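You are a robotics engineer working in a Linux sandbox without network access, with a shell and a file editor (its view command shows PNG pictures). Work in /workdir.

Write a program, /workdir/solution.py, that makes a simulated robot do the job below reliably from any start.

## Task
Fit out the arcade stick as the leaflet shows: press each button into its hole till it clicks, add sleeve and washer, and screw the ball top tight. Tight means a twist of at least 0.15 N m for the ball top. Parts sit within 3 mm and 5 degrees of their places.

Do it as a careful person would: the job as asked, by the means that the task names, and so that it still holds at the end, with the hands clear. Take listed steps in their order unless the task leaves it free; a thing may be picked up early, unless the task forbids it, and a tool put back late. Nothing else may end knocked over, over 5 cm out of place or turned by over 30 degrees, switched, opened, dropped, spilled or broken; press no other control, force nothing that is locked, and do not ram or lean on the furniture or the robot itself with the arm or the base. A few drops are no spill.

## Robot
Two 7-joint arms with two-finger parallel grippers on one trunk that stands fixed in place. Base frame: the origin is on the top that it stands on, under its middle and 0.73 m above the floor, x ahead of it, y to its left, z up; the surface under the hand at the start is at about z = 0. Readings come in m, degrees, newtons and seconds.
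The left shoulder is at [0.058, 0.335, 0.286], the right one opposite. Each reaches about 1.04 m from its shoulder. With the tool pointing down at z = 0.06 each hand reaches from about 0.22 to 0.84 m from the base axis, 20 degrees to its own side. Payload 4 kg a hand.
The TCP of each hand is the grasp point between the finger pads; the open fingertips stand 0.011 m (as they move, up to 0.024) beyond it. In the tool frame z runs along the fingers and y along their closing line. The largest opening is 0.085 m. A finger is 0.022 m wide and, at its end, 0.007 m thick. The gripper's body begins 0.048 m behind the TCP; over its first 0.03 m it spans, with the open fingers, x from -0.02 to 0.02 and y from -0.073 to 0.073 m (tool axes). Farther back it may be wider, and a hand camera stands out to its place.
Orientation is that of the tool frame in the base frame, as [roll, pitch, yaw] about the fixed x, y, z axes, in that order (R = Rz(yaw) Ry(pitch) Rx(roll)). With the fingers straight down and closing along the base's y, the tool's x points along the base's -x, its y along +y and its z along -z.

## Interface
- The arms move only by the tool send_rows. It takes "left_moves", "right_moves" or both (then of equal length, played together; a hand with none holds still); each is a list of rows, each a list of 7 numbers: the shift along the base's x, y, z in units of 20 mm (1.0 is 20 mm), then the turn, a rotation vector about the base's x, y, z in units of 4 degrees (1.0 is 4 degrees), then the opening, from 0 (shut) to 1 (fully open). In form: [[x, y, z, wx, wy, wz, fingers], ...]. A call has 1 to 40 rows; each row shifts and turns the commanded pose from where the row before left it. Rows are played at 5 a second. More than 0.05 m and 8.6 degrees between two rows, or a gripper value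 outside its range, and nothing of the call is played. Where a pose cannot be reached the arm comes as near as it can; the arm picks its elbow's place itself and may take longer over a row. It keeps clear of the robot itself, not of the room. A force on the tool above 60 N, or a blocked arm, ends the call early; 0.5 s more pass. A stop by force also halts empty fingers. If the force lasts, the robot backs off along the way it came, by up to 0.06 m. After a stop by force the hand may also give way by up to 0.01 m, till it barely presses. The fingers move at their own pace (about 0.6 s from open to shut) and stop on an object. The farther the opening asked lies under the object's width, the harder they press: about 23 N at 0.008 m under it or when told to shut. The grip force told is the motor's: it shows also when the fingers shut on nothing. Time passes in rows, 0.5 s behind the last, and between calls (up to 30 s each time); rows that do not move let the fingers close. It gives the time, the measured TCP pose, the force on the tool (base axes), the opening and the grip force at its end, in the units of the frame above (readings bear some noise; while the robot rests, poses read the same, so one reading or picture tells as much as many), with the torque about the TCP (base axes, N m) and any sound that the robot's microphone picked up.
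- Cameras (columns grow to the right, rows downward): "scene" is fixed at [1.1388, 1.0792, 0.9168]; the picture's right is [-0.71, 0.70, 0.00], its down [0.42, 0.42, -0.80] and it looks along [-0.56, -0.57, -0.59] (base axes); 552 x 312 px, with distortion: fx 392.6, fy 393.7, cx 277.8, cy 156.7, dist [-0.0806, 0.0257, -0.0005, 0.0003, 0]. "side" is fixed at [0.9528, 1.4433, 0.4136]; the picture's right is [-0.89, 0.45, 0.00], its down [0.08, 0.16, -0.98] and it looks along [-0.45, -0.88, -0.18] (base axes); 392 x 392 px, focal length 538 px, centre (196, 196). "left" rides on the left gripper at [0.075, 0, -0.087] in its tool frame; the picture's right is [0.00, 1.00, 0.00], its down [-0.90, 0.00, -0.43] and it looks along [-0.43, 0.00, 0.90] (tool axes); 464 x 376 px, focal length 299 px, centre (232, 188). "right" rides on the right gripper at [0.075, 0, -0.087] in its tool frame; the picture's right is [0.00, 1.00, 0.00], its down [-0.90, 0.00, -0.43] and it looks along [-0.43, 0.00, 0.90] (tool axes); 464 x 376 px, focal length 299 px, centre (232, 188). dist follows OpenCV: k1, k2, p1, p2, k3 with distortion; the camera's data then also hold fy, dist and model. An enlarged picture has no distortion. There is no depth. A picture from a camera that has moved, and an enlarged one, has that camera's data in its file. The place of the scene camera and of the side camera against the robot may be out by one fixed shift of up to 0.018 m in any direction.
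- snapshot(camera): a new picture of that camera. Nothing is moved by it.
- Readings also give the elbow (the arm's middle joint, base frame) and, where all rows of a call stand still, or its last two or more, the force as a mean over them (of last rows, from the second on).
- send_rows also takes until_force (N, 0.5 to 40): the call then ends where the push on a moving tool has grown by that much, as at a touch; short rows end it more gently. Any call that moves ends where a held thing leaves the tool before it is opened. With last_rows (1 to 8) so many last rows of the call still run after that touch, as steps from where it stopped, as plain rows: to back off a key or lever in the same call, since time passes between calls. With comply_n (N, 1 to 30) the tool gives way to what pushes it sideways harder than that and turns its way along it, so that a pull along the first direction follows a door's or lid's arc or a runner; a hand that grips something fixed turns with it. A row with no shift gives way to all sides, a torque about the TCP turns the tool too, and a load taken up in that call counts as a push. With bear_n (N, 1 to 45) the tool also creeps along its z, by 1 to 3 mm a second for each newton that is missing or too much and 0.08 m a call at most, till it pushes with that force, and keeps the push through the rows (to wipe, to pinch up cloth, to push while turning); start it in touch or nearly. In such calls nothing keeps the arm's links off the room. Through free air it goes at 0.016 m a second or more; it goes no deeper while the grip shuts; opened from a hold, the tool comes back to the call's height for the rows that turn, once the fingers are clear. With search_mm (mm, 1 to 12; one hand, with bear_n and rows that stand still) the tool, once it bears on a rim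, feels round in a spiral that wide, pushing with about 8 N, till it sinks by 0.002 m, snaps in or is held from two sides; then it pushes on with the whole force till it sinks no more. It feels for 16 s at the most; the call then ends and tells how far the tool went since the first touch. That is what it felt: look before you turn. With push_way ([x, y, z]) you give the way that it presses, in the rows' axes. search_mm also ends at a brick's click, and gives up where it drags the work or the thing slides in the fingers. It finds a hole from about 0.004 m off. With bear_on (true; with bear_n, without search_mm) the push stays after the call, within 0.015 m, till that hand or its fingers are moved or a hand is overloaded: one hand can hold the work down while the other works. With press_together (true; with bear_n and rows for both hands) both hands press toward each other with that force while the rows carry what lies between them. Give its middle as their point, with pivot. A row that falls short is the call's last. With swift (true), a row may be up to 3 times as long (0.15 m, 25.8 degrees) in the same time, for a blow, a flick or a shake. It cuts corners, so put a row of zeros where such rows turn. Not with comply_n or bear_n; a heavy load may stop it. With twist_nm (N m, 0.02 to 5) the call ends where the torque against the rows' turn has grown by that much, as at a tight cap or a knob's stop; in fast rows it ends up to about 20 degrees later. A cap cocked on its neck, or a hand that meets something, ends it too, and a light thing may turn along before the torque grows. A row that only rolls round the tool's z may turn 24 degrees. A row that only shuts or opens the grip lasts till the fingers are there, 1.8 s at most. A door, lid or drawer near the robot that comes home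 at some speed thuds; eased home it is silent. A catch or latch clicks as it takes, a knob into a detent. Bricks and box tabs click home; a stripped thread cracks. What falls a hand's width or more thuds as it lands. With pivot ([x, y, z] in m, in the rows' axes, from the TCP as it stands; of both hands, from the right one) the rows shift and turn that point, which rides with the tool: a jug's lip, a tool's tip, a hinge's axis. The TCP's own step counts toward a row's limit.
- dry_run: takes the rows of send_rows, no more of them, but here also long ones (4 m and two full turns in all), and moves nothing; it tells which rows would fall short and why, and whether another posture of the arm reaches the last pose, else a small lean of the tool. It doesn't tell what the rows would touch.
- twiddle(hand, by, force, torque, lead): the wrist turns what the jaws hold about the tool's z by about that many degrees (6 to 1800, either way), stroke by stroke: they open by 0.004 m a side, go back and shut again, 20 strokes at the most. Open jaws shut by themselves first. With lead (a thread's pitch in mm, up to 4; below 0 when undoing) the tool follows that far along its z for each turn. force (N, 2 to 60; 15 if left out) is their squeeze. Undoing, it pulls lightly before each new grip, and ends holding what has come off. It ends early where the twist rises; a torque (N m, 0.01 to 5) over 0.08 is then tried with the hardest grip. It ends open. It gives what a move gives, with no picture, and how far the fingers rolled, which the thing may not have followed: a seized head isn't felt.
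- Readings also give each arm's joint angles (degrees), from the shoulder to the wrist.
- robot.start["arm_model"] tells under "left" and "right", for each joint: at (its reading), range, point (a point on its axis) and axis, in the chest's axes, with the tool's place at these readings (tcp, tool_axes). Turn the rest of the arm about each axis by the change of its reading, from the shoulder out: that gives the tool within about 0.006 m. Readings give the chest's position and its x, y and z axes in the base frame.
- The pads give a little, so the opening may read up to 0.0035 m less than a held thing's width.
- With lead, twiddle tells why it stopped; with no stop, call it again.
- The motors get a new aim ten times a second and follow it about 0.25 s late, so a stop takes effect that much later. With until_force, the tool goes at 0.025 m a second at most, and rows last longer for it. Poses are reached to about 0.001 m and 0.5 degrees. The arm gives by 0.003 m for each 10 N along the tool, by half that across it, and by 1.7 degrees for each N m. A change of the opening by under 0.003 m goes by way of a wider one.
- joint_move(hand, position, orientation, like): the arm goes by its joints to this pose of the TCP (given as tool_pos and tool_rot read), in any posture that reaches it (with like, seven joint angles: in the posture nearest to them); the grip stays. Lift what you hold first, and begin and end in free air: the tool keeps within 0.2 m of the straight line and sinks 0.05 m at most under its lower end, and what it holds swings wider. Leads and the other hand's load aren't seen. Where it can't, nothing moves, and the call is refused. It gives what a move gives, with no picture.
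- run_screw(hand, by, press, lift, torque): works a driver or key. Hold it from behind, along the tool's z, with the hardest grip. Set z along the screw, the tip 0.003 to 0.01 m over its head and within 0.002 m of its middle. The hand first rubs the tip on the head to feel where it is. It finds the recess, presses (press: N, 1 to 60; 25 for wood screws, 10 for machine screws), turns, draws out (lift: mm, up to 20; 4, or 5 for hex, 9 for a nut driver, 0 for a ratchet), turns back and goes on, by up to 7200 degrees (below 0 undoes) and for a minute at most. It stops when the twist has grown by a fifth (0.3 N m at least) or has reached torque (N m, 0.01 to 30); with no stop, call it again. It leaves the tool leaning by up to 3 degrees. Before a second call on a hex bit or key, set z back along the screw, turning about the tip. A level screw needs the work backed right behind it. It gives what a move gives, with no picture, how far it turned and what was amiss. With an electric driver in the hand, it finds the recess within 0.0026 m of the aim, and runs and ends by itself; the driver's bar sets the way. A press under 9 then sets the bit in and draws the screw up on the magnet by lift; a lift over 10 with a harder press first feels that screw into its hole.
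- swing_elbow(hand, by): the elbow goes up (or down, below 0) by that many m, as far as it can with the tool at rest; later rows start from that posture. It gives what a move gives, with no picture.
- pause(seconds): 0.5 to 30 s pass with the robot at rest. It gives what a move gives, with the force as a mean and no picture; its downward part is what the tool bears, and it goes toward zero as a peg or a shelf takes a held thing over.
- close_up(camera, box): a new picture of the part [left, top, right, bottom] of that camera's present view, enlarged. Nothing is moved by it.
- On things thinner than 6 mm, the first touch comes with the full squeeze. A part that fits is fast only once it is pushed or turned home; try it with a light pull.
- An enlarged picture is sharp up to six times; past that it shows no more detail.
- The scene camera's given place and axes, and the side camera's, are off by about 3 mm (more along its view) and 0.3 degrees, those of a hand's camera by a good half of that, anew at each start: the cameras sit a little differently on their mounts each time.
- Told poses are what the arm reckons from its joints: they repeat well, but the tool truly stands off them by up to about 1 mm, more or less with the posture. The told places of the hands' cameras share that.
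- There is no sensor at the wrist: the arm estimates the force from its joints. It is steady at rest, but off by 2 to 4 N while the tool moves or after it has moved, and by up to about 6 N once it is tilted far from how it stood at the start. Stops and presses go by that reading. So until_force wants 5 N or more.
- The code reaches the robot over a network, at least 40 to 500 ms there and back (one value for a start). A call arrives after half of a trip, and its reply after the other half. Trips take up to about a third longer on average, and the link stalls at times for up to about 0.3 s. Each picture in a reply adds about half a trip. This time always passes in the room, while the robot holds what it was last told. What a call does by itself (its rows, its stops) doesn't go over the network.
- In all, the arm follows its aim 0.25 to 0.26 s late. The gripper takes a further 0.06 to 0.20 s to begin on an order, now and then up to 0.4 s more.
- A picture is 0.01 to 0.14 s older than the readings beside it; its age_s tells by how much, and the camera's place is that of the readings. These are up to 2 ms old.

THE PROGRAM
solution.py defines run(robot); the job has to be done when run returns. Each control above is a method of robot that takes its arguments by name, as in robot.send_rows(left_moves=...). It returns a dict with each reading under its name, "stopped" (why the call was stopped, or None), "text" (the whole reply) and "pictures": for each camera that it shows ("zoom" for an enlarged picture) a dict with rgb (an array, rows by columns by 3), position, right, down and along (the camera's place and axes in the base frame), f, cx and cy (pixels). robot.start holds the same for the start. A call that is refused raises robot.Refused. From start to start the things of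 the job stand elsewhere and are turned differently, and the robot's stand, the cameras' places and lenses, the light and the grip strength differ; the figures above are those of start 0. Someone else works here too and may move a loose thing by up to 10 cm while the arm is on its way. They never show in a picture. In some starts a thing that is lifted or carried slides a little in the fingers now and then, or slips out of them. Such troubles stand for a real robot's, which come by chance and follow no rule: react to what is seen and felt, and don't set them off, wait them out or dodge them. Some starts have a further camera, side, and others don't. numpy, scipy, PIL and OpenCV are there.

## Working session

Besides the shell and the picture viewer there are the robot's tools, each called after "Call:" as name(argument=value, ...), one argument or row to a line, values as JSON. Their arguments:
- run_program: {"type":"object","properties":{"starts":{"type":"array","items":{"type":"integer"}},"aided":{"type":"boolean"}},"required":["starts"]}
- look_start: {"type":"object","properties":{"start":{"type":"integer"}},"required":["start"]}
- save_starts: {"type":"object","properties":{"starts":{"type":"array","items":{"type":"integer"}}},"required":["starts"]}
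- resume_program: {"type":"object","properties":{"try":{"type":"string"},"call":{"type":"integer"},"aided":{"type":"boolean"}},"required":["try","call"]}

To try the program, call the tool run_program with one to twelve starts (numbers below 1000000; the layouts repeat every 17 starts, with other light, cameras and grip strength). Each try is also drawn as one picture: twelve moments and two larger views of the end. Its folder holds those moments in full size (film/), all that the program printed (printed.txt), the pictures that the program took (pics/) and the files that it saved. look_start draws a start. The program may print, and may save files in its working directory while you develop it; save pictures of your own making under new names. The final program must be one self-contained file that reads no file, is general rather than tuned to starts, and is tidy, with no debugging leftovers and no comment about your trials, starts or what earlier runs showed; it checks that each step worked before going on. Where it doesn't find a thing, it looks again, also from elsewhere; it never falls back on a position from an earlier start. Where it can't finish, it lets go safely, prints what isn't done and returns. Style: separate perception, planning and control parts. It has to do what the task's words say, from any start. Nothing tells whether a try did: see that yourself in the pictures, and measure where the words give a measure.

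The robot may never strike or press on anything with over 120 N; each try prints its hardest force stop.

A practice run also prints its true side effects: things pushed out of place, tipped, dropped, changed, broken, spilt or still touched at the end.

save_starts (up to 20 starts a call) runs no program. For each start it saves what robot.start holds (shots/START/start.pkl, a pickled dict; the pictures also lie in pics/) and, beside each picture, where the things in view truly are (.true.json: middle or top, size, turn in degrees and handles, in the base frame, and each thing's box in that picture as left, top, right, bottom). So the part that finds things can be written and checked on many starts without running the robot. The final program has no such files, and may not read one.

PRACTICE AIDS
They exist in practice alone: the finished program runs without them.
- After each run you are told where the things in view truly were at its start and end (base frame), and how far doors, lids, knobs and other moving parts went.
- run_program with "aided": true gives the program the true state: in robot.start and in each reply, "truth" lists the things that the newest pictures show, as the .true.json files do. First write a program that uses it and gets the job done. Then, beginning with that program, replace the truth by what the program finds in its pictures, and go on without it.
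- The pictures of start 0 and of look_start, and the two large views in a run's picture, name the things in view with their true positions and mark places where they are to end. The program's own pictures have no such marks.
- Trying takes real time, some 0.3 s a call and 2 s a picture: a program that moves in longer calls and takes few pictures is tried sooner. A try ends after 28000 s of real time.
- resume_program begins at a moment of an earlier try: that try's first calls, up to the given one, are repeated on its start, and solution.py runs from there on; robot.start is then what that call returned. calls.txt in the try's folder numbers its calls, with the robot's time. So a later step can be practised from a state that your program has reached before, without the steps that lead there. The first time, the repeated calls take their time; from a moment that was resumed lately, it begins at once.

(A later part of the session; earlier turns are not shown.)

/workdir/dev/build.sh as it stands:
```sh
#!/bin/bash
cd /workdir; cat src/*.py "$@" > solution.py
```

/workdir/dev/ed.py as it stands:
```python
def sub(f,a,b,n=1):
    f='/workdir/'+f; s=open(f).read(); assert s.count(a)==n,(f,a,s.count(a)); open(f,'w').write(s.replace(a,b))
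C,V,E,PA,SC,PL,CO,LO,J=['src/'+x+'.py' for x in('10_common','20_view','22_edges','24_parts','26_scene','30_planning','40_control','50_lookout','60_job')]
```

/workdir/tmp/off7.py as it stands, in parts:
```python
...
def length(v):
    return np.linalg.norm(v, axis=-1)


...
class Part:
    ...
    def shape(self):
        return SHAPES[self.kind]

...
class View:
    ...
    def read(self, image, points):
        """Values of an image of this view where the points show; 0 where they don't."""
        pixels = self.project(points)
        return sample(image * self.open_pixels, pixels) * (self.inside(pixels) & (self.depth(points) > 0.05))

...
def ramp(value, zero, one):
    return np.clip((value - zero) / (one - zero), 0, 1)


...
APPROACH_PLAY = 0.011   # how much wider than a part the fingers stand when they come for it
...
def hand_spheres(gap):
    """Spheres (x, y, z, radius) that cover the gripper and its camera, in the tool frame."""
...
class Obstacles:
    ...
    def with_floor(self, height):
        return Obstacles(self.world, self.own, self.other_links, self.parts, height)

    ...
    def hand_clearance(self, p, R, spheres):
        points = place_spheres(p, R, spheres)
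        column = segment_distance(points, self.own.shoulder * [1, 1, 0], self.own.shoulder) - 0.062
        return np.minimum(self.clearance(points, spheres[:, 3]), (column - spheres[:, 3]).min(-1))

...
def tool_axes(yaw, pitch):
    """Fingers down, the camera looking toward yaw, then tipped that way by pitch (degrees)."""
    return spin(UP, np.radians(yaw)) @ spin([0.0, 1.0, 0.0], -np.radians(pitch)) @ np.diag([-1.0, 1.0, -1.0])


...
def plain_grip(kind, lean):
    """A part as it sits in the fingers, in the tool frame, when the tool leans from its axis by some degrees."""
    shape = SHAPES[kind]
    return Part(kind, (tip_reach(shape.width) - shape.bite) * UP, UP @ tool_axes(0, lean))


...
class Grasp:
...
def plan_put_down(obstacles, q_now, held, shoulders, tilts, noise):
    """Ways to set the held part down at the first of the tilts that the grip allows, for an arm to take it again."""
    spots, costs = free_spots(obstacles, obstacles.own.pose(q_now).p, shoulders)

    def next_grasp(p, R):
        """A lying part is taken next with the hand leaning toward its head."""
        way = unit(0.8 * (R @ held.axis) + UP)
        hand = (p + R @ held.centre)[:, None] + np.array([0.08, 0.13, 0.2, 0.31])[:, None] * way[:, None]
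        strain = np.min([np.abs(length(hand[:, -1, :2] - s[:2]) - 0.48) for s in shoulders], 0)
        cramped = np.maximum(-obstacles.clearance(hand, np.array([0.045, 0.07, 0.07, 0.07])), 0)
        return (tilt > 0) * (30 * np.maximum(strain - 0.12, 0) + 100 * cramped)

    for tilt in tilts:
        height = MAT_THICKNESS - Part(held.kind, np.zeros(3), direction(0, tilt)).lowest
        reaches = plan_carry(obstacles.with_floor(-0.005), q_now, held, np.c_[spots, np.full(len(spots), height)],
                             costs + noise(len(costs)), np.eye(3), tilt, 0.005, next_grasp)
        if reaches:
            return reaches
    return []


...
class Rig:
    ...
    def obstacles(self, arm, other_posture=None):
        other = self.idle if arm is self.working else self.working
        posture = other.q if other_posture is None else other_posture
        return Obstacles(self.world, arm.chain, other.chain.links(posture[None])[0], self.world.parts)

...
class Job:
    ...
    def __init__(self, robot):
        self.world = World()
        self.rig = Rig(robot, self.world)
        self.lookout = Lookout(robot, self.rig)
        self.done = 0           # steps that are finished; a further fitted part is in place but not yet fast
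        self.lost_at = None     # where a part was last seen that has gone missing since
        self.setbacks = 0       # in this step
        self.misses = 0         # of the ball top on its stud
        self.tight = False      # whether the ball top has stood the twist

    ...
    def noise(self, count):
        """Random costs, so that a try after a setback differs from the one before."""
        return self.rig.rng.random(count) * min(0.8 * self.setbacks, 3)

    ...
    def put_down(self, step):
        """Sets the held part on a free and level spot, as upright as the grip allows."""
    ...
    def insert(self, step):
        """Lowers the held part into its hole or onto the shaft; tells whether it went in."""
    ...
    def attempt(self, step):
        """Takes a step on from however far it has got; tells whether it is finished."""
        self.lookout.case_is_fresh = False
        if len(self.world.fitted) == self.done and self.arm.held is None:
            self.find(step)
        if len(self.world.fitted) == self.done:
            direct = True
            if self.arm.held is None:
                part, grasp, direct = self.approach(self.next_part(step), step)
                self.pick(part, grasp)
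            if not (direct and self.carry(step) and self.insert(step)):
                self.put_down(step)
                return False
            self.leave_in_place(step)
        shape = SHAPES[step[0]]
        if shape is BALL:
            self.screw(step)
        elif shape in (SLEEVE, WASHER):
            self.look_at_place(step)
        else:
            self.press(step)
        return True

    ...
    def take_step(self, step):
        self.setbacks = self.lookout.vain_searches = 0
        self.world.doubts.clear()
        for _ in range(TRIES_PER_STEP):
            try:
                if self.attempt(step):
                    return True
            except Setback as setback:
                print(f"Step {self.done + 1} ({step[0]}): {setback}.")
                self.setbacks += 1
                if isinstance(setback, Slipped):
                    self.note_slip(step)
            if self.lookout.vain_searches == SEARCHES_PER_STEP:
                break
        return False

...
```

```bash
cd /workdir && python3 - <<'E'
import sys; sys.path.insert(0,'dev')
from ed import *
s=open(PL).read()
a=s.index("    def next_grasp(p, R):"); b=s.index("    for tilt in tilts:\n        height = MAT")
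s=s[:a]+'''    def next_grasp(p, R):
        """A lying part is taken next with the hand leaning toward its head."""
        if not 0 < tilt < 135:
            return noise(len(p))
        axis = R @ held.axis
        then = tool_axes(np.degrees(np.arctan2(axis[:, 1], axis[:, 0])), -42)
        tcp = p + R @ held.centre - then[:, :, 2] * plain_grip(held.kind, 0).centre[2]
        room = obstacles.with_floor(-0.03).hand_clearance(tcp, then, hand_spheres(held.shape.width + APPROACH_PLAY))
        strain = np.min([np.abs(length((tcp - 0.29 * then[:, :, 2] - s)[:, :2]) - 0.48) for s in shoulders], 0)
        return 30 * np.maximum(strain - 0.12, 0) + 6 * ramp(room, 0.012, 0) + noise(len(p))

'''+s[b:]
open(PL,'w').write(s)
sub(J,'''        self.setbacks = 0       # in this step
''','''        self.setbacks = 0       # in this step
        self.regrips = 0        # in this step
''')
sub(J,"min(0.8 * self.setbacks, 3)","min(0.8 * (self.setbacks + max(self.regrips - 2, 0)), 3)")
sub(J,'''                self.put_down(step)
                return False
''','''                self.put_down(step)
                self.regrips += 1
                return False
''')
sub(J,"self.setbacks = self.lookout.vain_searches = 0","self.setbacks = self.regrips = self.lookout.vain_searches = 0")
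E
export OMP_NUM_THREADS=1 OPENBLAS_NUM_THREADS=1; echo 11:5 3:1 1:6 14:7 5:8 8:9 13:10 15:11 0:12 10:13 | xargs -n1 -P2 timeout 280 python3 -u dev/kin.py 2>&1 | grep -v "is fitted" | sed 's/ l:[a-z]*0\/[0-9]*//g' | cut -c1-360; dev/build.sh dev/hooks.py dev/dbg.py dev/drop.py && python3 -c "import solution"
```

```text
L 11 sim 775 calls 396 cpu 50 l:green180/132 down85 l:green85/56 down0 l:white180/132 down86 l:white86/45 down0 l:red86/44 down0
L 3 sim 822 calls 426 cpu 54 l:blue86/44 down0 l:red85/102 down85 l:red85/71 down86 l:red86/44 down0 l:ball90/72 down64 l:ball64/10 down0
L 1 sim 869 calls 436 cpu 49 l:white180/132 down86 l:white86/45 down0 l:blue180/132 down86 l:blue86/44 down0 l:red17/28 l:yellow180/132 down85 l:yellow85/44 down0 l:sleeve90/44
L 14 sim 731 calls 386 cpu 47 l:start180/132 down85 l:start85/44 down0 l:blue86/72 down85 l:blue85/45 down0 l:red86/44 down0
L 5 sim 699 calls 368 cpu 39 l:blue86/44 down0 l:blue85/44 down0 l:white86/44 down0 l:yellow86/44 down0
L 8 sim 732 calls 393 cpu 49 l:white180/131 down85 l:white85/45 down0 l:blue86/117 down86 l:blue86/87 down86 l:blue86/45 down0
L 15 sim 833 calls 434 cpu 48 l:start180/131 down86 l:start86/45 down0 l:white86/44 down0 l:sleeve90/72 down89 l:sleeve89/56 down0 down0
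L 13 sim 942 calls 474 cpu 61 l:start180/131 down85 l:start85/45 down0 l:yellow17/0 l:sleeve90/72 down89 l:sleeve89/71 down90 l:sleeve90/71 down90 l:sleeve90/71 down90 l:sleeve90/71 down90 l:sleeve90/44 l:ball90/44 down0
L 0 sim 797 calls 425 cpu 55 l:start86/85 down86 l:start86/45 down0 l:green86/117 down85 l:green85/45 down0 l:blue86/87 down86 l:blue86/45 down0 l:red86/44 down0
L 10 sim 950 calls 481 cpu 61 l:start180/131 down86 l:start86/44 down0 l:yellow86/45 down0 l:yellow180/131 down86 l:green86/44 down0 l:red85/57 down0 l:yellow86/45 down0 l:ball180/131 down90 l:ball90/44 down0
```

Call:
run_program(
  starts=[51,38,42,43,44,47,49,50],
  aided=true,
)

```text
start 51: the program ran to its end; ended at 4201 s after 2321 calls; force stops 0; side effects: stick button6 on the floor; picture: runs/018_start51/film.png
truly, at the start (base frame, m): arcade stick case middle [0.558, 0.412, 0.05], turned -121.0 degrees; shaft sleeve middle [0.202, 0.105, 0.022], turned -111.0 degrees; dust washer middle [0.422, 0.147, 0.016], turned -135.0 degrees; small start button middle [0.168, 0.224, 0.022], turned -9.0 degrees; red push button middle [0.101, 0.04, 0.016], turned -163.0 degrees; yellow push button middle [0.38, 0.052, 0.022], turned 136.0 degrees; green push button middle [0.135, 0.236, 0.016], turned -148.0 degrees; blue push button middle [0.28, 0.249, 0.022], turned 165.0 degrees; white push button middle [0.346, 0.228, 0.022], turned -118.0 degrees; blue push button middle [0.289, 0.349, 0.022], turned 134.0 degrees; red push button middle [0.324, -0.039, 0.022], turned -144.0 degrees; yellow push button middle [0.269, 0.132, 0.022], turned -102.0 degrees; ball top middle [0.226, 0.035, 0.023], turned 78.0 degrees; orange t-shirt middle [0.155, -0.108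, 0.032], its own corners (two of the hem, then the upper outer ends) [[0.102, -0.167, 0.001], [0.147, -0.11, 0.001], [0.259, -0.143, 0.001], [0.062, -0.092, 0.001]], the middle of its top edge [0.23, -0.064, 0.005], 20% lying open; arcade stick leaflet middle [0.656, 0.1, 0.133], turned -136.0 degrees; project mat middle [0.449, 0.287, 0.008], turned -135.0 degrees
truly, at the end (base frame, m): arcade stick case middle [0.559, 0.412, 0.05], turned -121.0 degrees; shaft sleeve middle [0.563, 0.51, 0.064], turned 62.0 degrees; dust washer middle [0.654, 0.435, 0.059], turned -50.0 degrees; small start button middle [0.636, 0.405, 0.05], turned 151.0 degrees; red push button middle [0.572, 0.406, 0.05], turned -8.0 degrees; yellow push button middle [0.49, 0.329, 0.05], turned -120.0 degrees; green push button middle [0.547, 0.337, 0.05], turned 88.0 degrees; blue push button middle [0.524, 0.309, 0.051], turned -124.0 degrees; white push button middle [0.539, 0.426, 0.05], turned -83.0 degrees; blue push button middle [0.419, 0.771, -0.714], turned 140.0 degrees; red push button middle [0.514, 0.357, 0.05], turned 68.0 degrees; yellow push button middle [0.566, 0.368, 0.05], turned -64.0 degrees; ball top middle [0.601, 0.482, 0.101], turned -11.0 degrees; orange t-shirt middle [0.155, -0.108, 0.032], its own corners (two of the hem, then the upper outer ends) [[0.102, -0.167, 0.001], [0.147, -0.11, 0.001], [0.259, -0.143, 0.001], [0.062, -0.092, 0.001]], the middle of its top edge [0.23, -0.064, 0.005], 20% lying open; project mat middle [0.449, 0.286, 0.008], turned -135.0 degrees
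p 5 (blue): no arm can press the button.
Step 5 (blue): no arm can press the button.
Step 5 (blue): no arm can press the button.
Step 5 (blue): no arm can press the button.
Step 5 (blue): no arm can press the button.
Step 5 (blue): no arm can press the button.
== step 5 blue FAILED calls 201
Step 6 (white): DROP at [   2. -128.], slipped out.
== step 6 white ok calls 82
Step 7 (blue): DROP at [51.  8.], slipped out.
Step 7 (blue): the part was not found.
Step 7 (blue): the part is not where it was.
Step 7 (blue): the part was not found.
Step 7 (blue): the part was not found.
== step 7 blue FAILED calls 353
Step 8 (red): DROP at [138. 108.], slipped out.
== step 8 red ok calls 77
Step 9 (yellow): DROP at [-112.  -48.], slipped out.
== step 9 yellow ok calls 66
Step 10 (sleeve): DROP at [-110.  -88.], slipped out.
Step 10 (sleeve): the part has moved.
Step 10 (sleeve): the part has moved.
Step 10 (sleeve): the part is not where it was.
Step 10 (sleeve): the part is not where it was.
Step 10 (sleeve): the part has moved.
Step 10 (sleeve): the part is not where it was.
Step 10 (sleeve): the part is not where it was.
Step 10 (sleeve): the part is not where it was.
Step 10 (sleeve): the part has moved.
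Step 10 (sleeve): the part is not where it was.
Step 10 (sleeve): the part is not where it was.
Step 10 (sleeve): the part is not where it was.
Step 10 (sleeve): the part has moved.
Step 10 (sleeve): the part is not where it was.
Step 10 (sleeve): no arm can get hold of the part.
== step 10 sleeve FAILED calls 449
Step 11 (washer): DROP at [-86.  98.], slipped out.
Step 11 (washer): the part is not where it was.
Step 11 (washer): the part is not where it was.
Step 11 (washer): the part is not where it was.
Step 11 (washer): the part is not where it was.
Step 11 (washer): the part is not where it was.
Step 11 (washer): the part is not where it was.
Step 11 (washer): no arm can get hold of the part.
Step 11 (washer): no arm can get hold of the part.
Step 11 (washer): no arm can get hold of the part.
Step 11 (washer): no arm can get hold of the part.
Step 11 (washer): no arm can get hold of the part.
Step 11 (washer): the part is not where it was.
Step 11 (washer): the fingers did not close on the part.
Step 11 (washer): the part is not where it was.
Step 11 (washer): the part is not where it was.
== step 11 washer FAILED calls 493
Step 12 (ball): DROP at [97.  1.], slipped out.
== step 12 ball ok calls 164
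The arcade stick is fitted out.
calls 2321 t 4200.6 cpu 765

start 38: the program did not end by itself; ended at 5230 s after 2676 calls; force stops 0; side effects: child tee was pushed out of place; child tee is still touched; picture: runs/018_start38/film.png
truly, at the start (base frame, m): arcade stick case middle [0.577, 0.303, 0.05], turned -130.0 degrees; shaft sleeve middle [0.236, -0.004, 0.022], turned 67.0 degrees; dust washer middle [0.422, 0.076, 0.016], turned -135.0 degrees; small start button middle [0.206, -0.096, 0.013], turned -62.0 degrees; red push button middle [0.197, -0.04, 0.022], turned -75.0 degrees; yellow push button middle [0.129, 0.251, 0.016], turned 36.0 degrees; green push button middle [0.35, -0.125, 0.019], turned -37.0 degrees; blue push button middle [0.321, -0.027, 0.022], turned -167.0 degrees; white push button middle [0.341, 0.314, 0.022], turned 163.0 degrees; blue push button middle [0.158, 0.102, 0.022], turned -25.0 degrees; red push button middle [0.371, -0.075, 0.022], turned 43.0 degrees; yellow push button middle [0.242, 0.141, 0.022], turned 126.0 degrees; ball top middle [0.362, 0.134, 0.023], turned -75.0 degrees; orange t-shirt middle [0.155, -0.179, 0.032], its own corners (two of the hem, then the upper outer ends) [[0.102, -0.238, 0.001], [0.147, -0.181, 0.001], [0.259, -0.213, 0.001], [0.062, -0.163, 0.001]], the middle of its top edge [0.23, -0.135, 0.005], 20% lying open; project mat middle [0.449, 0.216, 0.008], turned -135.0 degrees; arcade stick leaflet middle [0.661, 0.033, 0.133], turned -135.0 degrees
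truly, at the end (base frame, m): arcade stick case middle [0.577, 0.303, 0.05], turned -130.0 degrees; shaft sleeve middle [0.631, 0.365, 0.068], turned 180.0 degrees; dust washer middle [0.593, 0.362, 0.059], turned -129.0 degrees; small start button middle [0.653, 0.283, 0.05], turned -82.0 degrees; red push button middle [0.589, 0.295, 0.051], turned -92.0 degrees; yellow push button middle [0.577, 0.259, 0.05], turned 174.0 degrees; green push button middle [0.553, 0.231, 0.05], turned -120.0 degrees; blue push button middle [0.623, 0.155, 0.019], turned -1.0 degrees; white push button middle [0.652, 0.179, 0.018], turned 166.0 degrees; blue push button middle [0.529, 0.21, 0.068], turned 108.0 degrees; red push button middle [0.702, 0.229, 0.019], turned -120.0 degrees; yellow push button middle [0.496, 0.233, 0.05], turned 120.0 degrees; ball top middle [0.63, 0.365, 0.102], turned 162.0 degrees; project mat middle [0.449, 0.216, 0.008], turned -135.0 degrees; orange t-shirt middle [0.107, -0.05, 0.037], its own corners (two of the hem, then the upper outer ends) [[0.039, -0.064, 0.002], [0.09, -0.036, 0.004], [0.152, -0.1, 0.001], [0.033, -0.014, 0.001]], the middle of its top edge [0.167, -0.058, 0.002], 15% lying open; arcade stick leaflet middle [0.661, 0.032, 0.133], turned -135.0 degrees
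slipped out.
Step 5 (blue): no arm can press the button.
Step 5 (blue): no arm can press the button.
Step 5 (blue): no arm can press the button.
Step 5 (blue): no arm can press the button.
Step 5 (blue): no arm can press the button.
Step 5 (blue): no arm can press the button.
Step 5 (blue): no arm can press the button.
Step 5 (blue): no arm can press the button.
Step 5 (blue): no arm can press the button.
Step 5 (blue): no arm can press the button.
Step 5 (blue): no arm can press the button.
Step 5 (blue): no arm can press the button.
Step 5 (blue): no arm can press the button.
Step 5 (blue): no arm can press the button.
== step 5 blue FAILED calls 114
Step 6 (white): the part is not where it was.
Step 6 (white): DROP at [29. 64.], slipped out.
Step 6 (white): the part was not found.
Step 6 (white): the part was not found.
== step 6 white FAILED calls 301
Step 7 (blue): the part was not found.
Step 7 (blue): DROP at [ 81. 116.], slipped out.
Step 7 (blue): the fingers met something on their way down.
Step 7 (blue): the fingers met something on their way down.
Step 7 (blue): the part was not found.
Step 7 (blue): the part is not where it was.
Step 7 (blue): the part was not found.
Step 7 (blue): the part was not found.
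== step 7 blue FAILED calls 529
Step 8 (red): DROP at [30. 80.], slipped out.
Step 8 (red): the part was not found.
Step 8 (red): the part was not found.
== step 8 red FAILED calls 217
Step 9 (yellow): DROP at [35. 44.], slipped out.
== step 9 yellow ok calls 178
Step 10 (sleeve): the part is not where it was.
Step 10 (sleeve): DROP at [ -97. -109.], slipped out.
== step 10 sleeve ok calls 130
Step 11 (washer): the part is not where it was.
Step 11 (washer): the part is not where it was.
Step 11 (washer): DROP at [-50.   6.], slipped out.
Step 11 (washer): the part is not where it was.
Step 11 (washer): the part is not where it was.
Step 11 (washer): the part is not where it was.
Step 11 (washer): the fingers did not close on the part.
Step 11 (washer): the part is not where it was.
Step 11 (washer): the part is not where it was.
Step 11 (washer): the part is not where it was.
Step 11 (washer): the part is not where it was.
Step 11 (washer): the part is not where it was.
Step 11 (washer): the part is not where it was.
Step 11 (washer): the part was not found.
Step 11 (washer): no arm can get hold of the part.
Step 11 (washer): the part is not where it was.
== step 11 washer FAILED calls 356
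Step 12 (ball): DROP at [ -30. -112.], slipped out.

start 42: the program ran to its end; ended at 3384 s after 1960 calls; force stops 0; side effects: stick button8 on the floor; picture: runs/018_start42/film.png
truly, at the start (base frame, m): arcade stick case middle [0.504, 0.362, 0.05], turned -117.0 degrees; shaft sleeve middle [0.226, 0.338, 0.016], turned 85.0 degrees; dust washer middle [0.457, 0.111, 0.016], turned -135.0 degrees; small start button middle [0.419, -0.094, 0.016], turned 40.0 degrees; red push button middle [0.249, 0.124, 0.022], turned -21.0 degrees; yellow push button middle [0.185, 0.156, 0.022], turned 174.0 degrees; green push button middle [0.361, 0.105, 0.022], turned -80.0 degrees; blue push button middle [0.192, 0.306, 0.016], turned -114.0 degrees; white push button middle [0.335, 0.233, 0.022], turned 154.0 degrees; blue push button middle [0.458, 0.03, 0.022], turned 80.0 degrees; red push button middle [0.38, 0.181, 0.022], turned -3.0 degrees; yellow push button middle [0.375, -0.023, 0.022], turned 3.0 degrees; ball top middle [0.193, 0.042, 0.023], turned -33.0 degrees; orange t-shirt middle [0.19, -0.143, 0.032], its own corners (two of the hem, then the upper outer ends) [[0.137, -0.202, 0.001], [0.182, -0.145, 0.001], [0.294, -0.178, 0.001], [0.097, -0.128, 0.001]], the middle of its top edge [0.265, -0.1, 0.005], 20% lying open; project mat middle [0.484, 0.251, 0.008], turned -135.0 degrees
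truly, at the end (base frame, m): arcade stick case middle [0.503, 0.364, 0.05], turned -117.0 degrees; shaft sleeve middle [0.54, 0.437, 0.067], turned 79.0 degrees; dust washer middle [0.245, 0.395, 0.001], turned 32.0 degrees; small start button middle [0.581, 0.362, 0.051], turned 10.0 degrees; red push button middle [0.516, 0.359, 0.05], turned 19.0 degrees; yellow push button middle [0.513, 0.321, 0.051], turned -100.0 degrees; green push button middle [0.496, 0.289, 0.052], turned -93.0 degrees; blue push button middle [0.478, 0.338, 0.05], turned 110.0 degrees; white push button middle [0.481, 0.377, 0.05], turned 156.0 degrees; blue push button middle [0.475, 0.259, 0.052], turned 83.0 degrees; red push button middle [0.462, 0.306, 0.051], turned 62.0 degrees; yellow push button middle [-0.04, 1.045, -0.714], turned -140.0 degrees; ball top middle [0.539, 0.438, 0.1], turned -69.0 degrees; wiring chart middle [-0.199, -0.466, 0.133], turned -135.0 degrees; project mat middle [0.484, 0.251, 0.008], turned -135.0 degrees
Step 1 (start): DROP at [136. -76.], slipped out.
== step 1 start ok calls 54
Step 2 (red): DROP at [10. 31.], slipped out.
== step 2 red ok calls 54
Step 3 (yellow): the fingers did not close on the part.
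Step 3 (yellow): DROP at [-35.   5.], slipped out.
== step 3 yellow ok calls 93
Step 4 (green): DROP at [154.  28.], slipped out.
== step 4 green ok calls 92
Step 5 (blue): DROP at [-73.  35.], slipped out.
== step 5 blue ok calls 83
Step 6 (white): DROP at [ -4. -14.], slipped out.
Step 6 (white): the part was not found.
== step 6 white ok calls 218
Step 7 (blue): DROP at [ -63. -117.], slipped out.
== step 7 blue ok calls 192
Step 8 (red): DROP at [169. -37.], slipped out.
== step 8 red ok calls 154
Step 9 (yellow): DROP at [-93. -87.], slipped out.
Step 9 (yellow): the part was not found.
Step 9 (yellow): the part was not found.
== step 9 yellow FAILED calls 164
Step 10 (sleeve): DROP at [178.  20.], slipped out.
== step 10 sleeve ok calls 91
Step 11 (washer): DROP at [ 129. -104.], slipped out.
Step 11 (washer): the fingers did not close on the part.
Step 11 (washer): the fingers did not close on the part.
Step 11 (washer): the part is not where it was.
Step 11 (washer): the fingers did not close on the part.
Step 11 (washer): the part is not where it was.
Step 11 (washer): the part is not where it was.
Step 11 (washer): the part is not where it was.
Step 11 (washer): the part is not where it was.
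Step 11 (washer): the part was not found.
Step 11 (washer): the fingers did not close on the part.
Step 11 (washer): no arm can get hold of the part.
Step 11 (washer): the fingers did not close on the part.
Step 11 (washer): the fingers did not close on the part.
Step 11 (washer): the fingers did not close on the part.
Step 11 (washer): the part is not where it was.
== step 11 washer FAILED calls 546
Step 12 (ball): DROP at [-75.  97.], slipped out.
== step 12 ball ok calls 161
The arcade stick is fitted out.
calls 1960 t 3383.7 cpu 618

start 43: the program ran to its end; ended at 4515 s after 2646 calls; force stops 0; side effects: none; picture: runs/018_start43/film.png
truly, at the start (base frame, m): arcade stick case middle [0.514, 0.359, 0.05], turned -147.0 degrees; shaft sleeve middle [0.107, 0.07, 0.022], turned 100.0 degrees; dust washer middle [0.422, 0.076, 0.016], turned -135.0 degrees; small start button middle [0.402, -0.004, 0.022], turned 167.0 degrees; red push button middle [0.2, -0.009, 0.022], turned 51.0 degrees; yellow push button middle [0.359, 0.086, 0.022], turned 52.0 degrees; green push button middle [0.227, 0.122, 0.022], turned -130.0 degrees; blue push button middle [0.292, 0.218, 0.022], turned 53.0 degrees; white push button middle [0.203, 0.217, 0.019], turned 114.0 degrees; blue push button middle [0.311, 0.163, 0.022], turned 40.0 degrees; red push button middle [0.221, 0.333, 0.016], turned 16.0 degrees; yellow push button middle [0.346, -0.106, 0.022], turned 87.0 degrees; ball top middle [0.292, 0.097, 0.023], turned 48.0 degrees; orange t-shirt middle [0.155, -0.179, 0.032], its own corners (two of the hem, then the upper outer ends) [[0.102, -0.238, 0.001], [0.147, -0.181, 0.001], [0.259, -0.213, 0.001], [0.062, -0.163, 0.001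]], the middle of its top edge [0.23, -0.135, 0.005], 20% lying open; project mat middle [0.449, 0.216, 0.008], turned -135.0 degrees; arcade stick leaflet middle [0.654, 0.024, 0.133], turned -135.0 degrees
truly, at the end (base frame, m): arcade stick case middle [0.514, 0.358, 0.05], turned -147.0 degrees; shaft sleeve middle [0.583, 0.403, 0.068], turned 17.0 degrees; dust washer middle [0.584, 0.403, 0.059], turned -74.0 degrees; small start button middle [0.581, 0.318, 0.05], turned -79.0 degrees; red push button middle [0.523, 0.348, 0.05], turned 119.0 degrees; yellow push button middle [0.416, 0.314, 0.05], turned 81.0 degrees; green push button middle [0.471, 0.297, 0.05], turned -162.0 degrees; blue push button middle [0.438, 0.282, 0.05], turned 111.0 degrees; white push button middle [0.502, 0.38, 0.05], turned 111.0 degrees; blue push button middle [0.48, 0.349, 0.05], turned 31.0 degrees; red push button middle [0.45, 0.329, 0.05], turned 19.0 degrees; yellow push button middle [0.501, 0.316, 0.051], turned 93.0 degrees; ball top middle [0.583, 0.403, 0.101], turned 59.0 degrees; orange t-shirt middle [0.155, -0.179, 0.032], its own corners (two of the hem, then the upper outer ends) [[0.102, -0.238, 0.001], [0.147, -0.181, 0.001], [0.259, -0.213, 0.001], [0.062, -0.163, 0.001]], the middle of its top edge [0.23, -0.135, 0.005], 20% lying open
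ok calls 61
Step 3 (yellow): DROP at [-174.   68.], slipped out.
Step 3 (yellow): no arm can press the button.
Step 3 (yellow): no arm can press the button.
Step 3 (yellow): no arm can press the button.
Step 3 (yellow): no arm can press the button.
Step 3 (yellow): no arm can press the button.
Step 3 (yellow): no arm can press the button.
Step 3 (yellow): no arm can press the button.
Step 3 (yellow): no arm can press the button.
Step 3 (yellow): no arm can press the button.
Step 3 (yellow): no arm can press the button.
Step 3 (yellow): no arm can press the button.
Step 3 (yellow): no arm can press the button.
Step 3 (yellow): no arm can press the button.
Step 3 (yellow): no arm can press the button.
== step 3 yellow FAILED calls 112
Step 4 (green): DROP at [138. -59.], slipped out.
Step 4 (green): the hand found no steady way to the part.
Step 4 (green): the hand found no steady way to the part.
Step 4 (green): the part was not found.
Step 4 (green): the hand found no steady way to the part.
== step 4 green ok calls 283
Step 5 (blue): DROP at [74. 80.], slipped out.
== step 5 blue ok calls 88
Step 6 (white): DROP at [86. 92.], slipped out.
Step 6 (white): the hand found no steady way to the part.
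Step 6 (white): the hand found no steady way to the part.
Step 6 (white): the part was not found.
Step 6 (white): the hand found no steady way to the part.
Step 6 (white): the hand found no steady way to the part.
Step 6 (white): the part was not found.
Step 6 (white): the hand found no steady way to the part.
Step 6 (white): the hand found no steady way to the part.
Step 6 (white): the part is not where it was.
Step 6 (white): the part is not where it was.
Step 6 (white): the part is not where it was.
Step 6 (white): the part is not where it was.
Step 6 (white): the part was not found.
== step 6 white ok calls 850
Step 7 (blue): DROP at [117. 101.], slipped out.
== step 7 blue ok calls 109
Step 8 (red): DROP at [ 51. -50.], slipped out.
== step 8 red ok calls 112
Step 9 (yellow): DROP at [113. 118.], slipped out.
== step 9 yellow ok calls 136
Step 10 (sleeve): DROP at [-167. -133.], slipped out.
== step 10 sleeve ok calls 71
Step 11 (washer): DROP at [-50. 102.], slipped out.
Step 11 (washer): the part is not where it was.
== step 11 washer ok calls 62
Step 12 (ball): DROP at [-135. -130.], slipped out.
Step 12 (ball): the part has moved.
Step 12 (ball): the part has moved.
== step 12 ball ok calls 592
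The arcade stick is fitted out.
calls 2646 t 4515.0 cpu 1068

start 44: the program ran to its end; ended at 1380 s after 749 calls; force stops 0; side effects: stick button3 on the floor; picture: runs/018_start44/film.png
truly, at the start (base frame, m): arcade stick case middle [0.302, 0.568, 0.05], turned 9.0 degrees; shaft sleeve middle [0.192, 0.427, 0.022], turned -15.0 degrees; dust washer middle [0.395, 0.302, 0.016], turned -90.0 degrees; small start button middle [-0.001, 0.252, 0.016], turned 11.0 degrees; red push button middle [0.194, 0.167, 0.022], turned 80.0 degrees; yellow push button middle [0.174, 0.092, 0.022], turned 172.0 degrees; green push button middle [0.34, 0.289, 0.022], turned -108.0 degrees; blue push button middle [0.383, 0.405, 0.022], turned 152.0 degrees; white push button middle [0.276, 0.316, 0.022], turned 35.0 degrees; blue push button middle [0.337, 0.178, 0.022], turned -38.0 degrees; red push button middle [0.515, 0.148, 0.016], turned 74.0 degrees; yellow push button middle [0.177, 0.24, 0.022], turned -174.0 degrees; ball top middle [0.25, 0.235, 0.023], turned -68.0 degrees; arcade stick leaflet middle [0.587, 0.42, 0.133], turned -90.0 degrees; orange t-shirt middle [0.386, -0.067, 0.032], its own corners (two of the hem, then the upper outer ends) [[0.39, -0.146, 0.001], [0.382, -0.074, 0.001], [0.484, -0.018, 0.001], [0.309, -0.122, 0.001]], the middle of its top edge [0.408, 0.017, 0.005], 20% lying open; project mat middle [0.315, 0.42, 0.008], turned -90.0 degrees
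truly, at the end (base frame, m): arcade stick case middle [0.302, 0.568, 0.05], turned 9.0 degrees; shaft sleeve middle [0.192, 0.427, 0.022], turned -15.0 degrees; dust washer middle [0.395, 0.302, 0.016], turned -90.0 degrees; small start button middle [0.258, 0.632, 0.05], turned -34.0 degrees; red push button middle [0.338, 0.564, 0.068], turned -8.0 degrees; yellow push button middle [0.331, 0.601, 0.05], turned 165.0 degrees; green push button middle [-0.039, 0.992, -0.714], turned -69.0 degrees; blue push button middle [0.556, 0.643, 0.016], turned -97.0 degrees; white push button middle [0.424, 0.581, 0.074], turned 26.0 degrees; blue push button middle [0.403, 0.606, 0.05], turned 87.0 degrees; red push button middle [0.298, 0.582, 0.05], turned -42.0 degrees; yellow push button middle [0.284, 0.5, 0.074], turned 140.0 degrees; ball top middle [0.25, 0.235, 0.023], turned -68.0 degrees; orange t-shirt middle [0.386, -0.067, 0.032], its own corners (two of the hem, then the upper outer ends) [[0.39, -0.146, 0.001], [0.382, -0.074, 0.001], [0.484, -0.018, 0.001], [0.309, -0.122, 0.001]], the middle of its top edge [0.408, 0.017, 0.005], 20% lying open; project mat middle [0.315, 0.42, 0.008], turned -90.0 degrees
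Step 1 (start): DROP at [-172.   62.], slipped out.
== step 1 start ok calls 57
Step 2 (red): DROP at [-54. -18.], slipped out.
== step 2 red ok calls 131
Step 3 (yellow): DROP at [ -38. -115.], slipped out.
== step 3 yellow ok calls 59
Step 4 (green): DROP at [127.  32.], slipped out.
Step 4 (green): the part was not found.
Step 4 (green): the part was not found.
== step 4 green FAILED calls 179
Step 5 (blue): DROP at [128. 109.], slipped out.
== step 5 blue ok calls 130
Step 6 (white): DROP at [148. -28.], slipped out.
Step 6 (white): there is no free way for the arm.
Step 6 (white): there is no free way for the arm.
Step 6 (white): there is no free way for the arm.
Step 6 (white): there is no free way for the arm.
Step 6 (white): there is no free way for the arm.
Step 6 (white): there is no free way for the arm.
Step 6 (white): there is no free way for the arm.
Step 6 (white): there is no free way for the arm.
Step 6 (white): there is no free way for the arm.
Step 6 (white): there is no free way for the arm.
Step 6 (white): there is no free way for the arm.
Step 6 (white): there is no free way for the arm.
Step 6 (white): there is no free way for the arm.
Step 6 (white): there is no free way for the arm.
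Step 6 (white): there is no free way for the arm.
== step 6 white FAILED calls 132
Not done: white, blue, red, yellow, sleeve, washer, ball
calls 749 t 1379.4 cpu 292

start 47: the program ran to its end; ended at 2562 s after 1698 calls; force stops 0; side effects: stick ball on the floor; picture: runs/018_start47/film.png
truly, at the start (base frame, m): arcade stick case middle [0.444, 0.298, 0.05], turned -61.0 degrees; shaft sleeve middle [0.448, 0.045, 0.022], turned 60.0 degrees; dust washer middle [0.422, 0.076, 0.016], turned -135.0 degrees; small start button middle [0.303, 0.197, 0.022], turned -135.0 degrees; red push button middle [0.18, 0.112, 0.022], turned 105.0 degrees; yellow push button middle [0.268, 0.118, 0.022], turned -147.0 degrees; green push button middle [0.22, 0.074, 0.022], turned 48.0 degrees; blue push button middle [0.293, 0.052, 0.022], turned -70.0 degrees; white push button middle [0.361, -0.045, 0.022], turned 92.0 degrees; blue push button middle [0.15, 0.304, 0.016], turned -120.0 degrees; red push button middle [0.321, -0.103, 0.022], turned -118.0 degrees; yellow push button middle [0.14, -0.001, 0.019], turned 163.0 degrees; ball top middle [0.257, 0.218, 0.023], turned -38.0 degrees; orange t-shirt middle [0.155, -0.179, 0.032], its own corners (two of the hem, then the upper outer ends) [[0.102, -0.238, 0.001], [0.147, -0.181, 0.001], [0.259, -0.213, 0.001], [0.062, -0.163, 0.001]], the middle of its top edge [0.23, -0.135, 0.005], 20% lying open; arcade stick leaflet middle [0.641, 0.024, 0.133], turned -135.0 degrees
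truly, at the end (base frame, m): arcade stick case middle [0.444, 0.298, 0.05], turned -61.0 degrees; shaft sleeve middle [0.403, 0.369, 0.067], turned 176.0 degrees; dust washer middle [0.297, 0.232, 0.007], turned -17.0 degrees; small start button middle [0.488, 0.361, 0.051], turned 119.0 degrees; red push button middle [0.455, 0.306, 0.05], turned -137.0 degrees; yellow push button middle [0.485, 0.282, 0.051], turned -50.0 degrees; green push button middle [0.502, 0.25, 0.052], turned 7.0 degrees; blue push button middle [0.45, 0.263, 0.05], turned 16.0 degrees; white push button middle [0.421, 0.287, 0.05], turned -12.0 degrees; blue push button middle [0.514, 0.216, 0.052], turned 149.0 degrees; red push button middle [0.468, 0.231, 0.051], turned -93.0 degrees; yellow push button middle [0.48, 0.197, 0.051], turned -40.0 degrees; ball top middle [1.132, 0.887, -0.714], turned -89.0 degrees; wiring chart middle [-0.234, -0.501, 0.133], turned -135.0 degrees; project mat middle [0.449, 0.216, 0.008], turned -135.0 degrees
Step 1 (start): DROP at [147.  95.], slipped out.
Step 1 (start): the part slipped out of the fingers.
== step 1 start ok calls 134
Step 2 (red): the part slipped out of the fingers.
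== step 2 red ok calls 63
Step 3 (yellow): the part slipped out of the fingers.
== step 3 yellow ok calls 64
Step 4 (green): DROP at [-137.   57.], slipped out.
== step 4 green ok calls 107
Step 5 (blue): DROP at [136. -87.], slipped out.
== step 5 blue ok calls 55
Step 6 (white): DROP at [-79. -39.], slipped out.
Step 6 (white): the part slipped out of the fingers.
== step 6 white ok calls 140
Step 7 (blue): DROP at [ 132. -101.], slipped out.
== step 7 blue ok calls 137
Step 8 (red): DROP at [-151.   75.], slipped out.
== step 8 red ok calls 86
Step 9 (yellow): DROP at [152.  54.], slipped out.
Step 9 (yellow): the part slipped out of the fingers.
== step 9 yellow ok calls 82
Step 10 (sleeve): DROP at [ -4. 103.], slipped out.
== step 10 sleeve ok calls 60
Step 11 (washer): DROP at [-13. -84.], slipped out.
Step 11 (washer): the part is not where it was.
Step 11 (washer): the part is not where it was.
Step 11 (washer): the part is not where it was.
Step 11 (washer): the part is not where it was.
Step 11 (washer): the fingers did not close on the part.
Step 11 (washer): the part is not where it was.
Step 11 (washer): the fingers did not close on the part.
Step 11 (washer): the part was not found.
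Step 11 (washer): the fingers did not close on the part.
Step 11 (washer): no arm can get hold of the part.
Step 11 (washer): the part is not where it was.
Step 11 (washer): the fingers did not close on the part.
Step 11 (washer): the part was not found.
Step 11 (washer): the fingers did not close on the part.
Step 11 (washer): no arm can get hold of the part.
== step 11 washer FAILED calls 518
Step 12 (ball): DROP at [-33.  85.], slipped out.
Step 12 (ball): the part was not found.
Step 12 (ball): the part was not found.
== step 12 ball FAILED calls 203
The arcade stick is fitted out.
calls 1698 t 2561.6 cpu 432

start 49: the program ran to its end; ended at 2908 s after 1633 calls; force stops 0; side effects: none; picture: runs/018_start49/film.png
truly, at the start (base frame, m): arcade stick case middle [0.492, 0.324, 0.05], turned -99.0 degrees; shaft sleeve middle [0.156, 0.113, 0.022], turned 143.0 degrees; dust washer middle [0.422, 0.076, 0.016], turned -135.0 degrees; small start button middle [0.269, 0.235, 0.022], turned 145.0 degrees; red push button middle [0.171, -0.056, 0.016], turned 120.0 degrees; yellow push button middle [0.359, -0.049, 0.022], turned -56.0 degrees; green push button middle [0.112, 0.254, 0.016], turned -152.0 degrees; blue push button middle [0.178, 0.308, 0.016], turned -37.0 degrees; white push button middle [0.2, 0.169, 0.022], turned -2.0 degrees; blue push button middle [0.235, 0.097, 0.022], turned -129.0 degrees; red push button middle [0.28, 0.021, 0.022], turned 25.0 degrees; yellow push button middle [0.346, 0.059, 0.022], turned 54.0 degrees; ball top middle [0.315, -0.116, 0.023], turned -121.0 degrees; orange t-shirt middle [0.155, -0.179, 0.032], its own corners (two of the hem, then the upper outer ends) [[0.102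, -0.238, 0.001], [0.147, -0.181, 0.001], [0.259, -0.213, 0.001], [0.062, -0.163, 0.001]], the middle of its top edge [0.23, -0.135, 0.005], 20% lying open; arcade stick leaflet middle [0.641, 0.024, 0.133], turned -135.0 degrees
truly, at the end (base frame, m): 
Step 1 (start): DROP at [-106.  -65.], slipped out.
== step 1 start ok calls 57
Step 2 (red): DROP at [-51.   7.], slipped out.
Step 2 (red): the part is not in its place.
== step 2 red ok calls 109
Step 3 (yellow): DROP at [ 45. -24.], slipped out.
Step 3 (yellow): the fingers did not close on the part.
== step 3 yellow ok calls 96
Step 4 (green): DROP at [-42. -33.], slipped out.
== step 4 green ok calls 62
Step 5 (blue): DROP at [-67. 130.], slipped out.
== step 5 blue ok calls 58
Step 6 (white): DROP at [-139.  -26.], slipped out.
== step 6 white ok calls 87
Step 7 (blue): DROP at [-33.  -9.], slipped out.
== step 7 blue ok calls 126
Step 8 (red): DROP at [-11.  35.], slipped out.
== step 8 red ok calls 88
Step 9 (yellow): DROP at [-138.   30.], slipped out.
== step 9 yellow ok calls 111
Step 10 (sleeve): DROP at [-82.  33.], slipped out.
== step 10 sleeve ok calls 95
Step 11 (washer): DROP at [-125.   20.], slipped out.
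Step 11 (washer): the fingers did not close on the part.
Step 11 (washer): the fingers did not close on the part.
Step 11 (washer): the part is not where it was.
Step 11 (washer): the part is not where it was.
Step 11 (washer): the part is not where it was.
Step 11 (washer): the part is not where it was.
Step 11 (washer): the part is not where it was.
Step 11 (washer): no arm can get hold of the part.
Step 11 (washer): the part is not where it was.
Step 11 (washer): the part is not where it was.
Step 11 (washer): the part is not where it was.
Step 11 (washer): no arm can get hold of the part.
Step 11 (washer): the part is not where it was.
Step 11 (washer): the part is not where it was.
Step 11 (washer): the part is not where it was.
== step 11 washer FAILED calls 345
Step 12 (ball): DROP at [-144.  -25.], slipped out.
Step 12 (ball): the part is not where it was.
== step 12 ball ok calls 350
The arcade stick is fitted out.
calls 1633 t 2908.0 cpu 334

start 50: the program ran to its end; ended at 4962 s after 2899 calls; force stops 0; side effects: stick button8 on the floor; picture: runs/018_start50/film.png
truly, at the start (base frame, m): arcade stick case middle [0.613, 0.401, 0.05], turned 21.0 degrees; shaft sleeve middle [0.421, 0.005, 0.022], turned -64.0 degrees; dust washer middle [0.457, 0.111, 0.016], turned -135.0 degrees; small start button middle [0.34, 0.011, 0.022], turned -100.0 degrees; red push button middle [0.383, 0.279, 0.022], turned 100.0 degrees; yellow push button middle [0.23, 0.318, 0.016], turned -75.0 degrees; green push button middle [0.401, -0.049, 0.022], turned 53.0 degrees; blue push button middle [0.29, -0.104, 0.017], turned -40.0 degrees; white push button middle [0.142, 0.101, 0.022], turned -47.0 degrees; blue push button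 middle [0.424, 0.226, 0.022], turned 121.0 degrees; red push button middle [0.486, 0.059, 0.022], turned -46.0 degrees; yellow push button middle [0.356, 0.124, 0.022], turned 7.0 degrees; ball top middle [0.21, 0.2, 0.023], turned -89.0 degrees; orange t-shirt middle [0.19, -0.143, 0.032], its own corners (two of the hem, then the upper outer ends) [[0.137, -0.202, 0.001], [0.182, -0.145, 0.001], [0.294, -0.178, 0.001], [0.097, -0.128, 0.001]], the middle of its top edge [0.265, -0.1, 0.005], 20% lying open; project mat middle [0.484, 0.251, 0.008], turned -135.0 degrees
truly, at the end (base frame, m): arcade stick case middle [0.613, 0.4, 0.05], turned 21.0 degrees; shaft sleeve middle [0.536, 0.372, 0.068], turned -43.0 degrees; dust washer middle [0.702, 0.484, 0.063], turned -74.0 degrees; small start button middle [0.556, 0.454, 0.05], turned -180.0 degrees; red push button middle [0.606, 0.413, 0.05], turned 143.0 degrees; yellow push button middle [0.635, 0.438, 0.05], turned -68.0 degrees; green push button middle [0.62, 0.372, 0.068], turned 157.0 degrees; blue push button middle [0.649, 0.403, 0.082], turned 107.0 degrees; white push button middle [0.648, 0.402, 0.05], turned -13.0 degrees; blue push button middle [0.704, 0.458, 0.05], turned -80.0 degrees; red push button middle [0.682, 0.415, 0.05], turned -119.0 degrees; yellow push button middle [0.951, 1.4, -0.714], turned -94.0 degrees; ball top middle [0.536, 0.371, 0.101], turned -81.0 degrees; wiring chart middle [-0.199, -0.466, 0.133], turned -135.0 degrees; project mat middle [0.484, 0.25, 0.008], turned -135.0 degrees
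t ok calls 60
Step 2 (red): DROP at [-140.  -67.], slipped out.
== step 2 red ok calls 56
Step 3 (yellow): DROP at [99. 96.], slipped out.
Step 3 (yellow): the part slipped out of the fingers.
== step 3 yellow ok calls 212
Step 4 (green): DROP at [-30. -61.], slipped out.
Step 4 (green): the part was not found.
Step 4 (green): the part was not found.
== step 4 green FAILED calls 185
Step 5 (blue): DROP at [124.   4.], slipped out.
== step 5 blue ok calls 129
Step 6 (white): DROP at [66. 58.], slipped out.
Step 6 (white): the part is not in its place.
Step 6 (white): the part was not found.
Step 6 (white): the part was not found.
== step 6 white FAILED calls 400
Step 7 (blue): DROP at [124. -12.], slipped out.
Step 7 (blue): the hand did not get where it was sent.
Step 7 (blue): the part is not in its place.
Step 7 (blue): the part is not in its place.
Step 7 (blue): the part is not in its place.
Step 7 (blue): the part is not in its place.
Step 7 (blue): the part is not in its place.
Step 7 (blue): the part is not in its place.
== step 7 blue FAILED calls 833
Step 8 (red): DROP at [ 6. 88.], slipped out.
Step 8 (red): the part is not in its place.
Step 8 (red): the part was not found.
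== step 8 red ok calls 187
Step 9 (yellow): the part was not found.
Step 9 (yellow): the part was not found.
== step 9 yellow FAILED calls 129
Step 10 (sleeve): DROP at [21. 85.], slipped out.
Step 10 (sleeve): no arm can get hold of the part.
== step 10 sleeve ok calls 93
Step 11 (washer): DROP at [100.  59.], slipped out.
Step 11 (washer): the part is not where it was.
Step 11 (washer): the part is not where it was.
Step 11 (washer): no arm can get hold of the part.
Step 11 (washer): the part is not where it was.
Step 11 (washer): no arm can get hold of the part.
Step 11 (washer): no arm can get hold of the part.
Step 11 (washer): no arm can get hold of the part.
Step 11 (washer): no arm can get hold of the part.
Step 11 (washer): the part is not where it was.
Step 11 (washer): the part is not where it was.
Step 11 (washer): the part is not where it was.
Step 11 (washer): the part is not where it was.
Step 11 (washer): the part is not where it was.
Step 11 (washer): no arm can get hold of the part.
Step 11 (washer): no arm can get hold of the part.
== step 11 washer FAILED calls 356
Step 12 (ball): DROP at [-54. -64.], slipped out.
Step 12 (ball): the fingers did not close on the part.
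== step 12 ball ok calls 207
The arcade stick is fitted out.
calls 2899 t 4962.4 cpu 970
```

```bash
cd /workdir && for s in 51 38 42 43 44 47 49 50; do d=runs/018_start$s; echo $s $(ls $d | wc -l) $(stat -c %y $d/calls.log | cut -c12-19) $(ls $d/p*.png 2>/dev/null | wc -l) pics; done; ls runs/018_start38 | grep -v "^[po][0-9]"; tail -12 runs/018_start38/calls.log | cut -c1-220; df -h /workdir | tail -1
```

```text
51 1471 03:28:32 903 pics
38 1942 09:51:18 1161 pics
42 1205 03:18:02 735 pics
43 1888 03:46:56 1071 pics
44 459 02:35:59 284 pics
47 974 03:01:45 597 pics
49 837 03:05:15 505 pics
50 1879 03:59:33 1182 pics
calls.log
calls.txt
film
film.png
pics
printed.txt
solution.py
2669 send_rows l t 5158.4 [0.6298, 0.3645, 0.1279] [-179.7, -0.1, -154.5] F [2.7, 1.3, -0.7] gap 0.0335 q [-27, 54, -50, 73, -140, -71, -49]  
2670 close_up left 
   # held ball [ 0.8  0.3 12.9] ax [ 0.  0. -1.] tilt 180.0 sc 0.00 -> ball [ 0.8  0.3 12.3] ax [-0. -0. -1.] tilt 180.0 sc 0.89 | err [-1.1  0.3  1.1] true tilt 0
2671 snapshot left 
   # case [576.2 302.4  59.2] [  -0.01    0.17 -130.31] moved [-0.  -0.1 -0.1] share 0.91
2672 send_rows l t 5160.4 [0.6304, 0.3649, 0.125] [179.7, 0.3, -154.5] F [3.2, 1.3, -0.8] gap 0.0335 q [-26, 54, -49, 73, -139, -70, -50]  
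2673 send_rows l t 5162.2 [0.6302, 0.3651, 0.1173] [179.8, -0.1, -154.5] F [0.4, 1.5, 2.9] gap 0.0335 q [-26, 55, -49, 73, -139, -70, -49] {'until_force': 6.0} 
   # inserted True height 45.7
   # >> leave_in_place ('ball', 0, 0.0425)
2674 send_rows l t 5163.7 [0.6302, 0.3649, 0.1164] [179.9, -0.1, -154.5] F [1.8, 0.8, -1.8] gap 0.04 q [-26, 55, -49, 73, -139, -70, -49]  
2675 send_rows l t 5164.9 [0.6293, 0.3646, 0.1165] [179.9, -0.1, -154.5] F [0.5, 1.7, -1.2] gap 0.04 q [-26, 55, -49, 74, -139, -70, -50]  
   # >> twist
/dev/vda        252G  6.7G   75G   9% /
```

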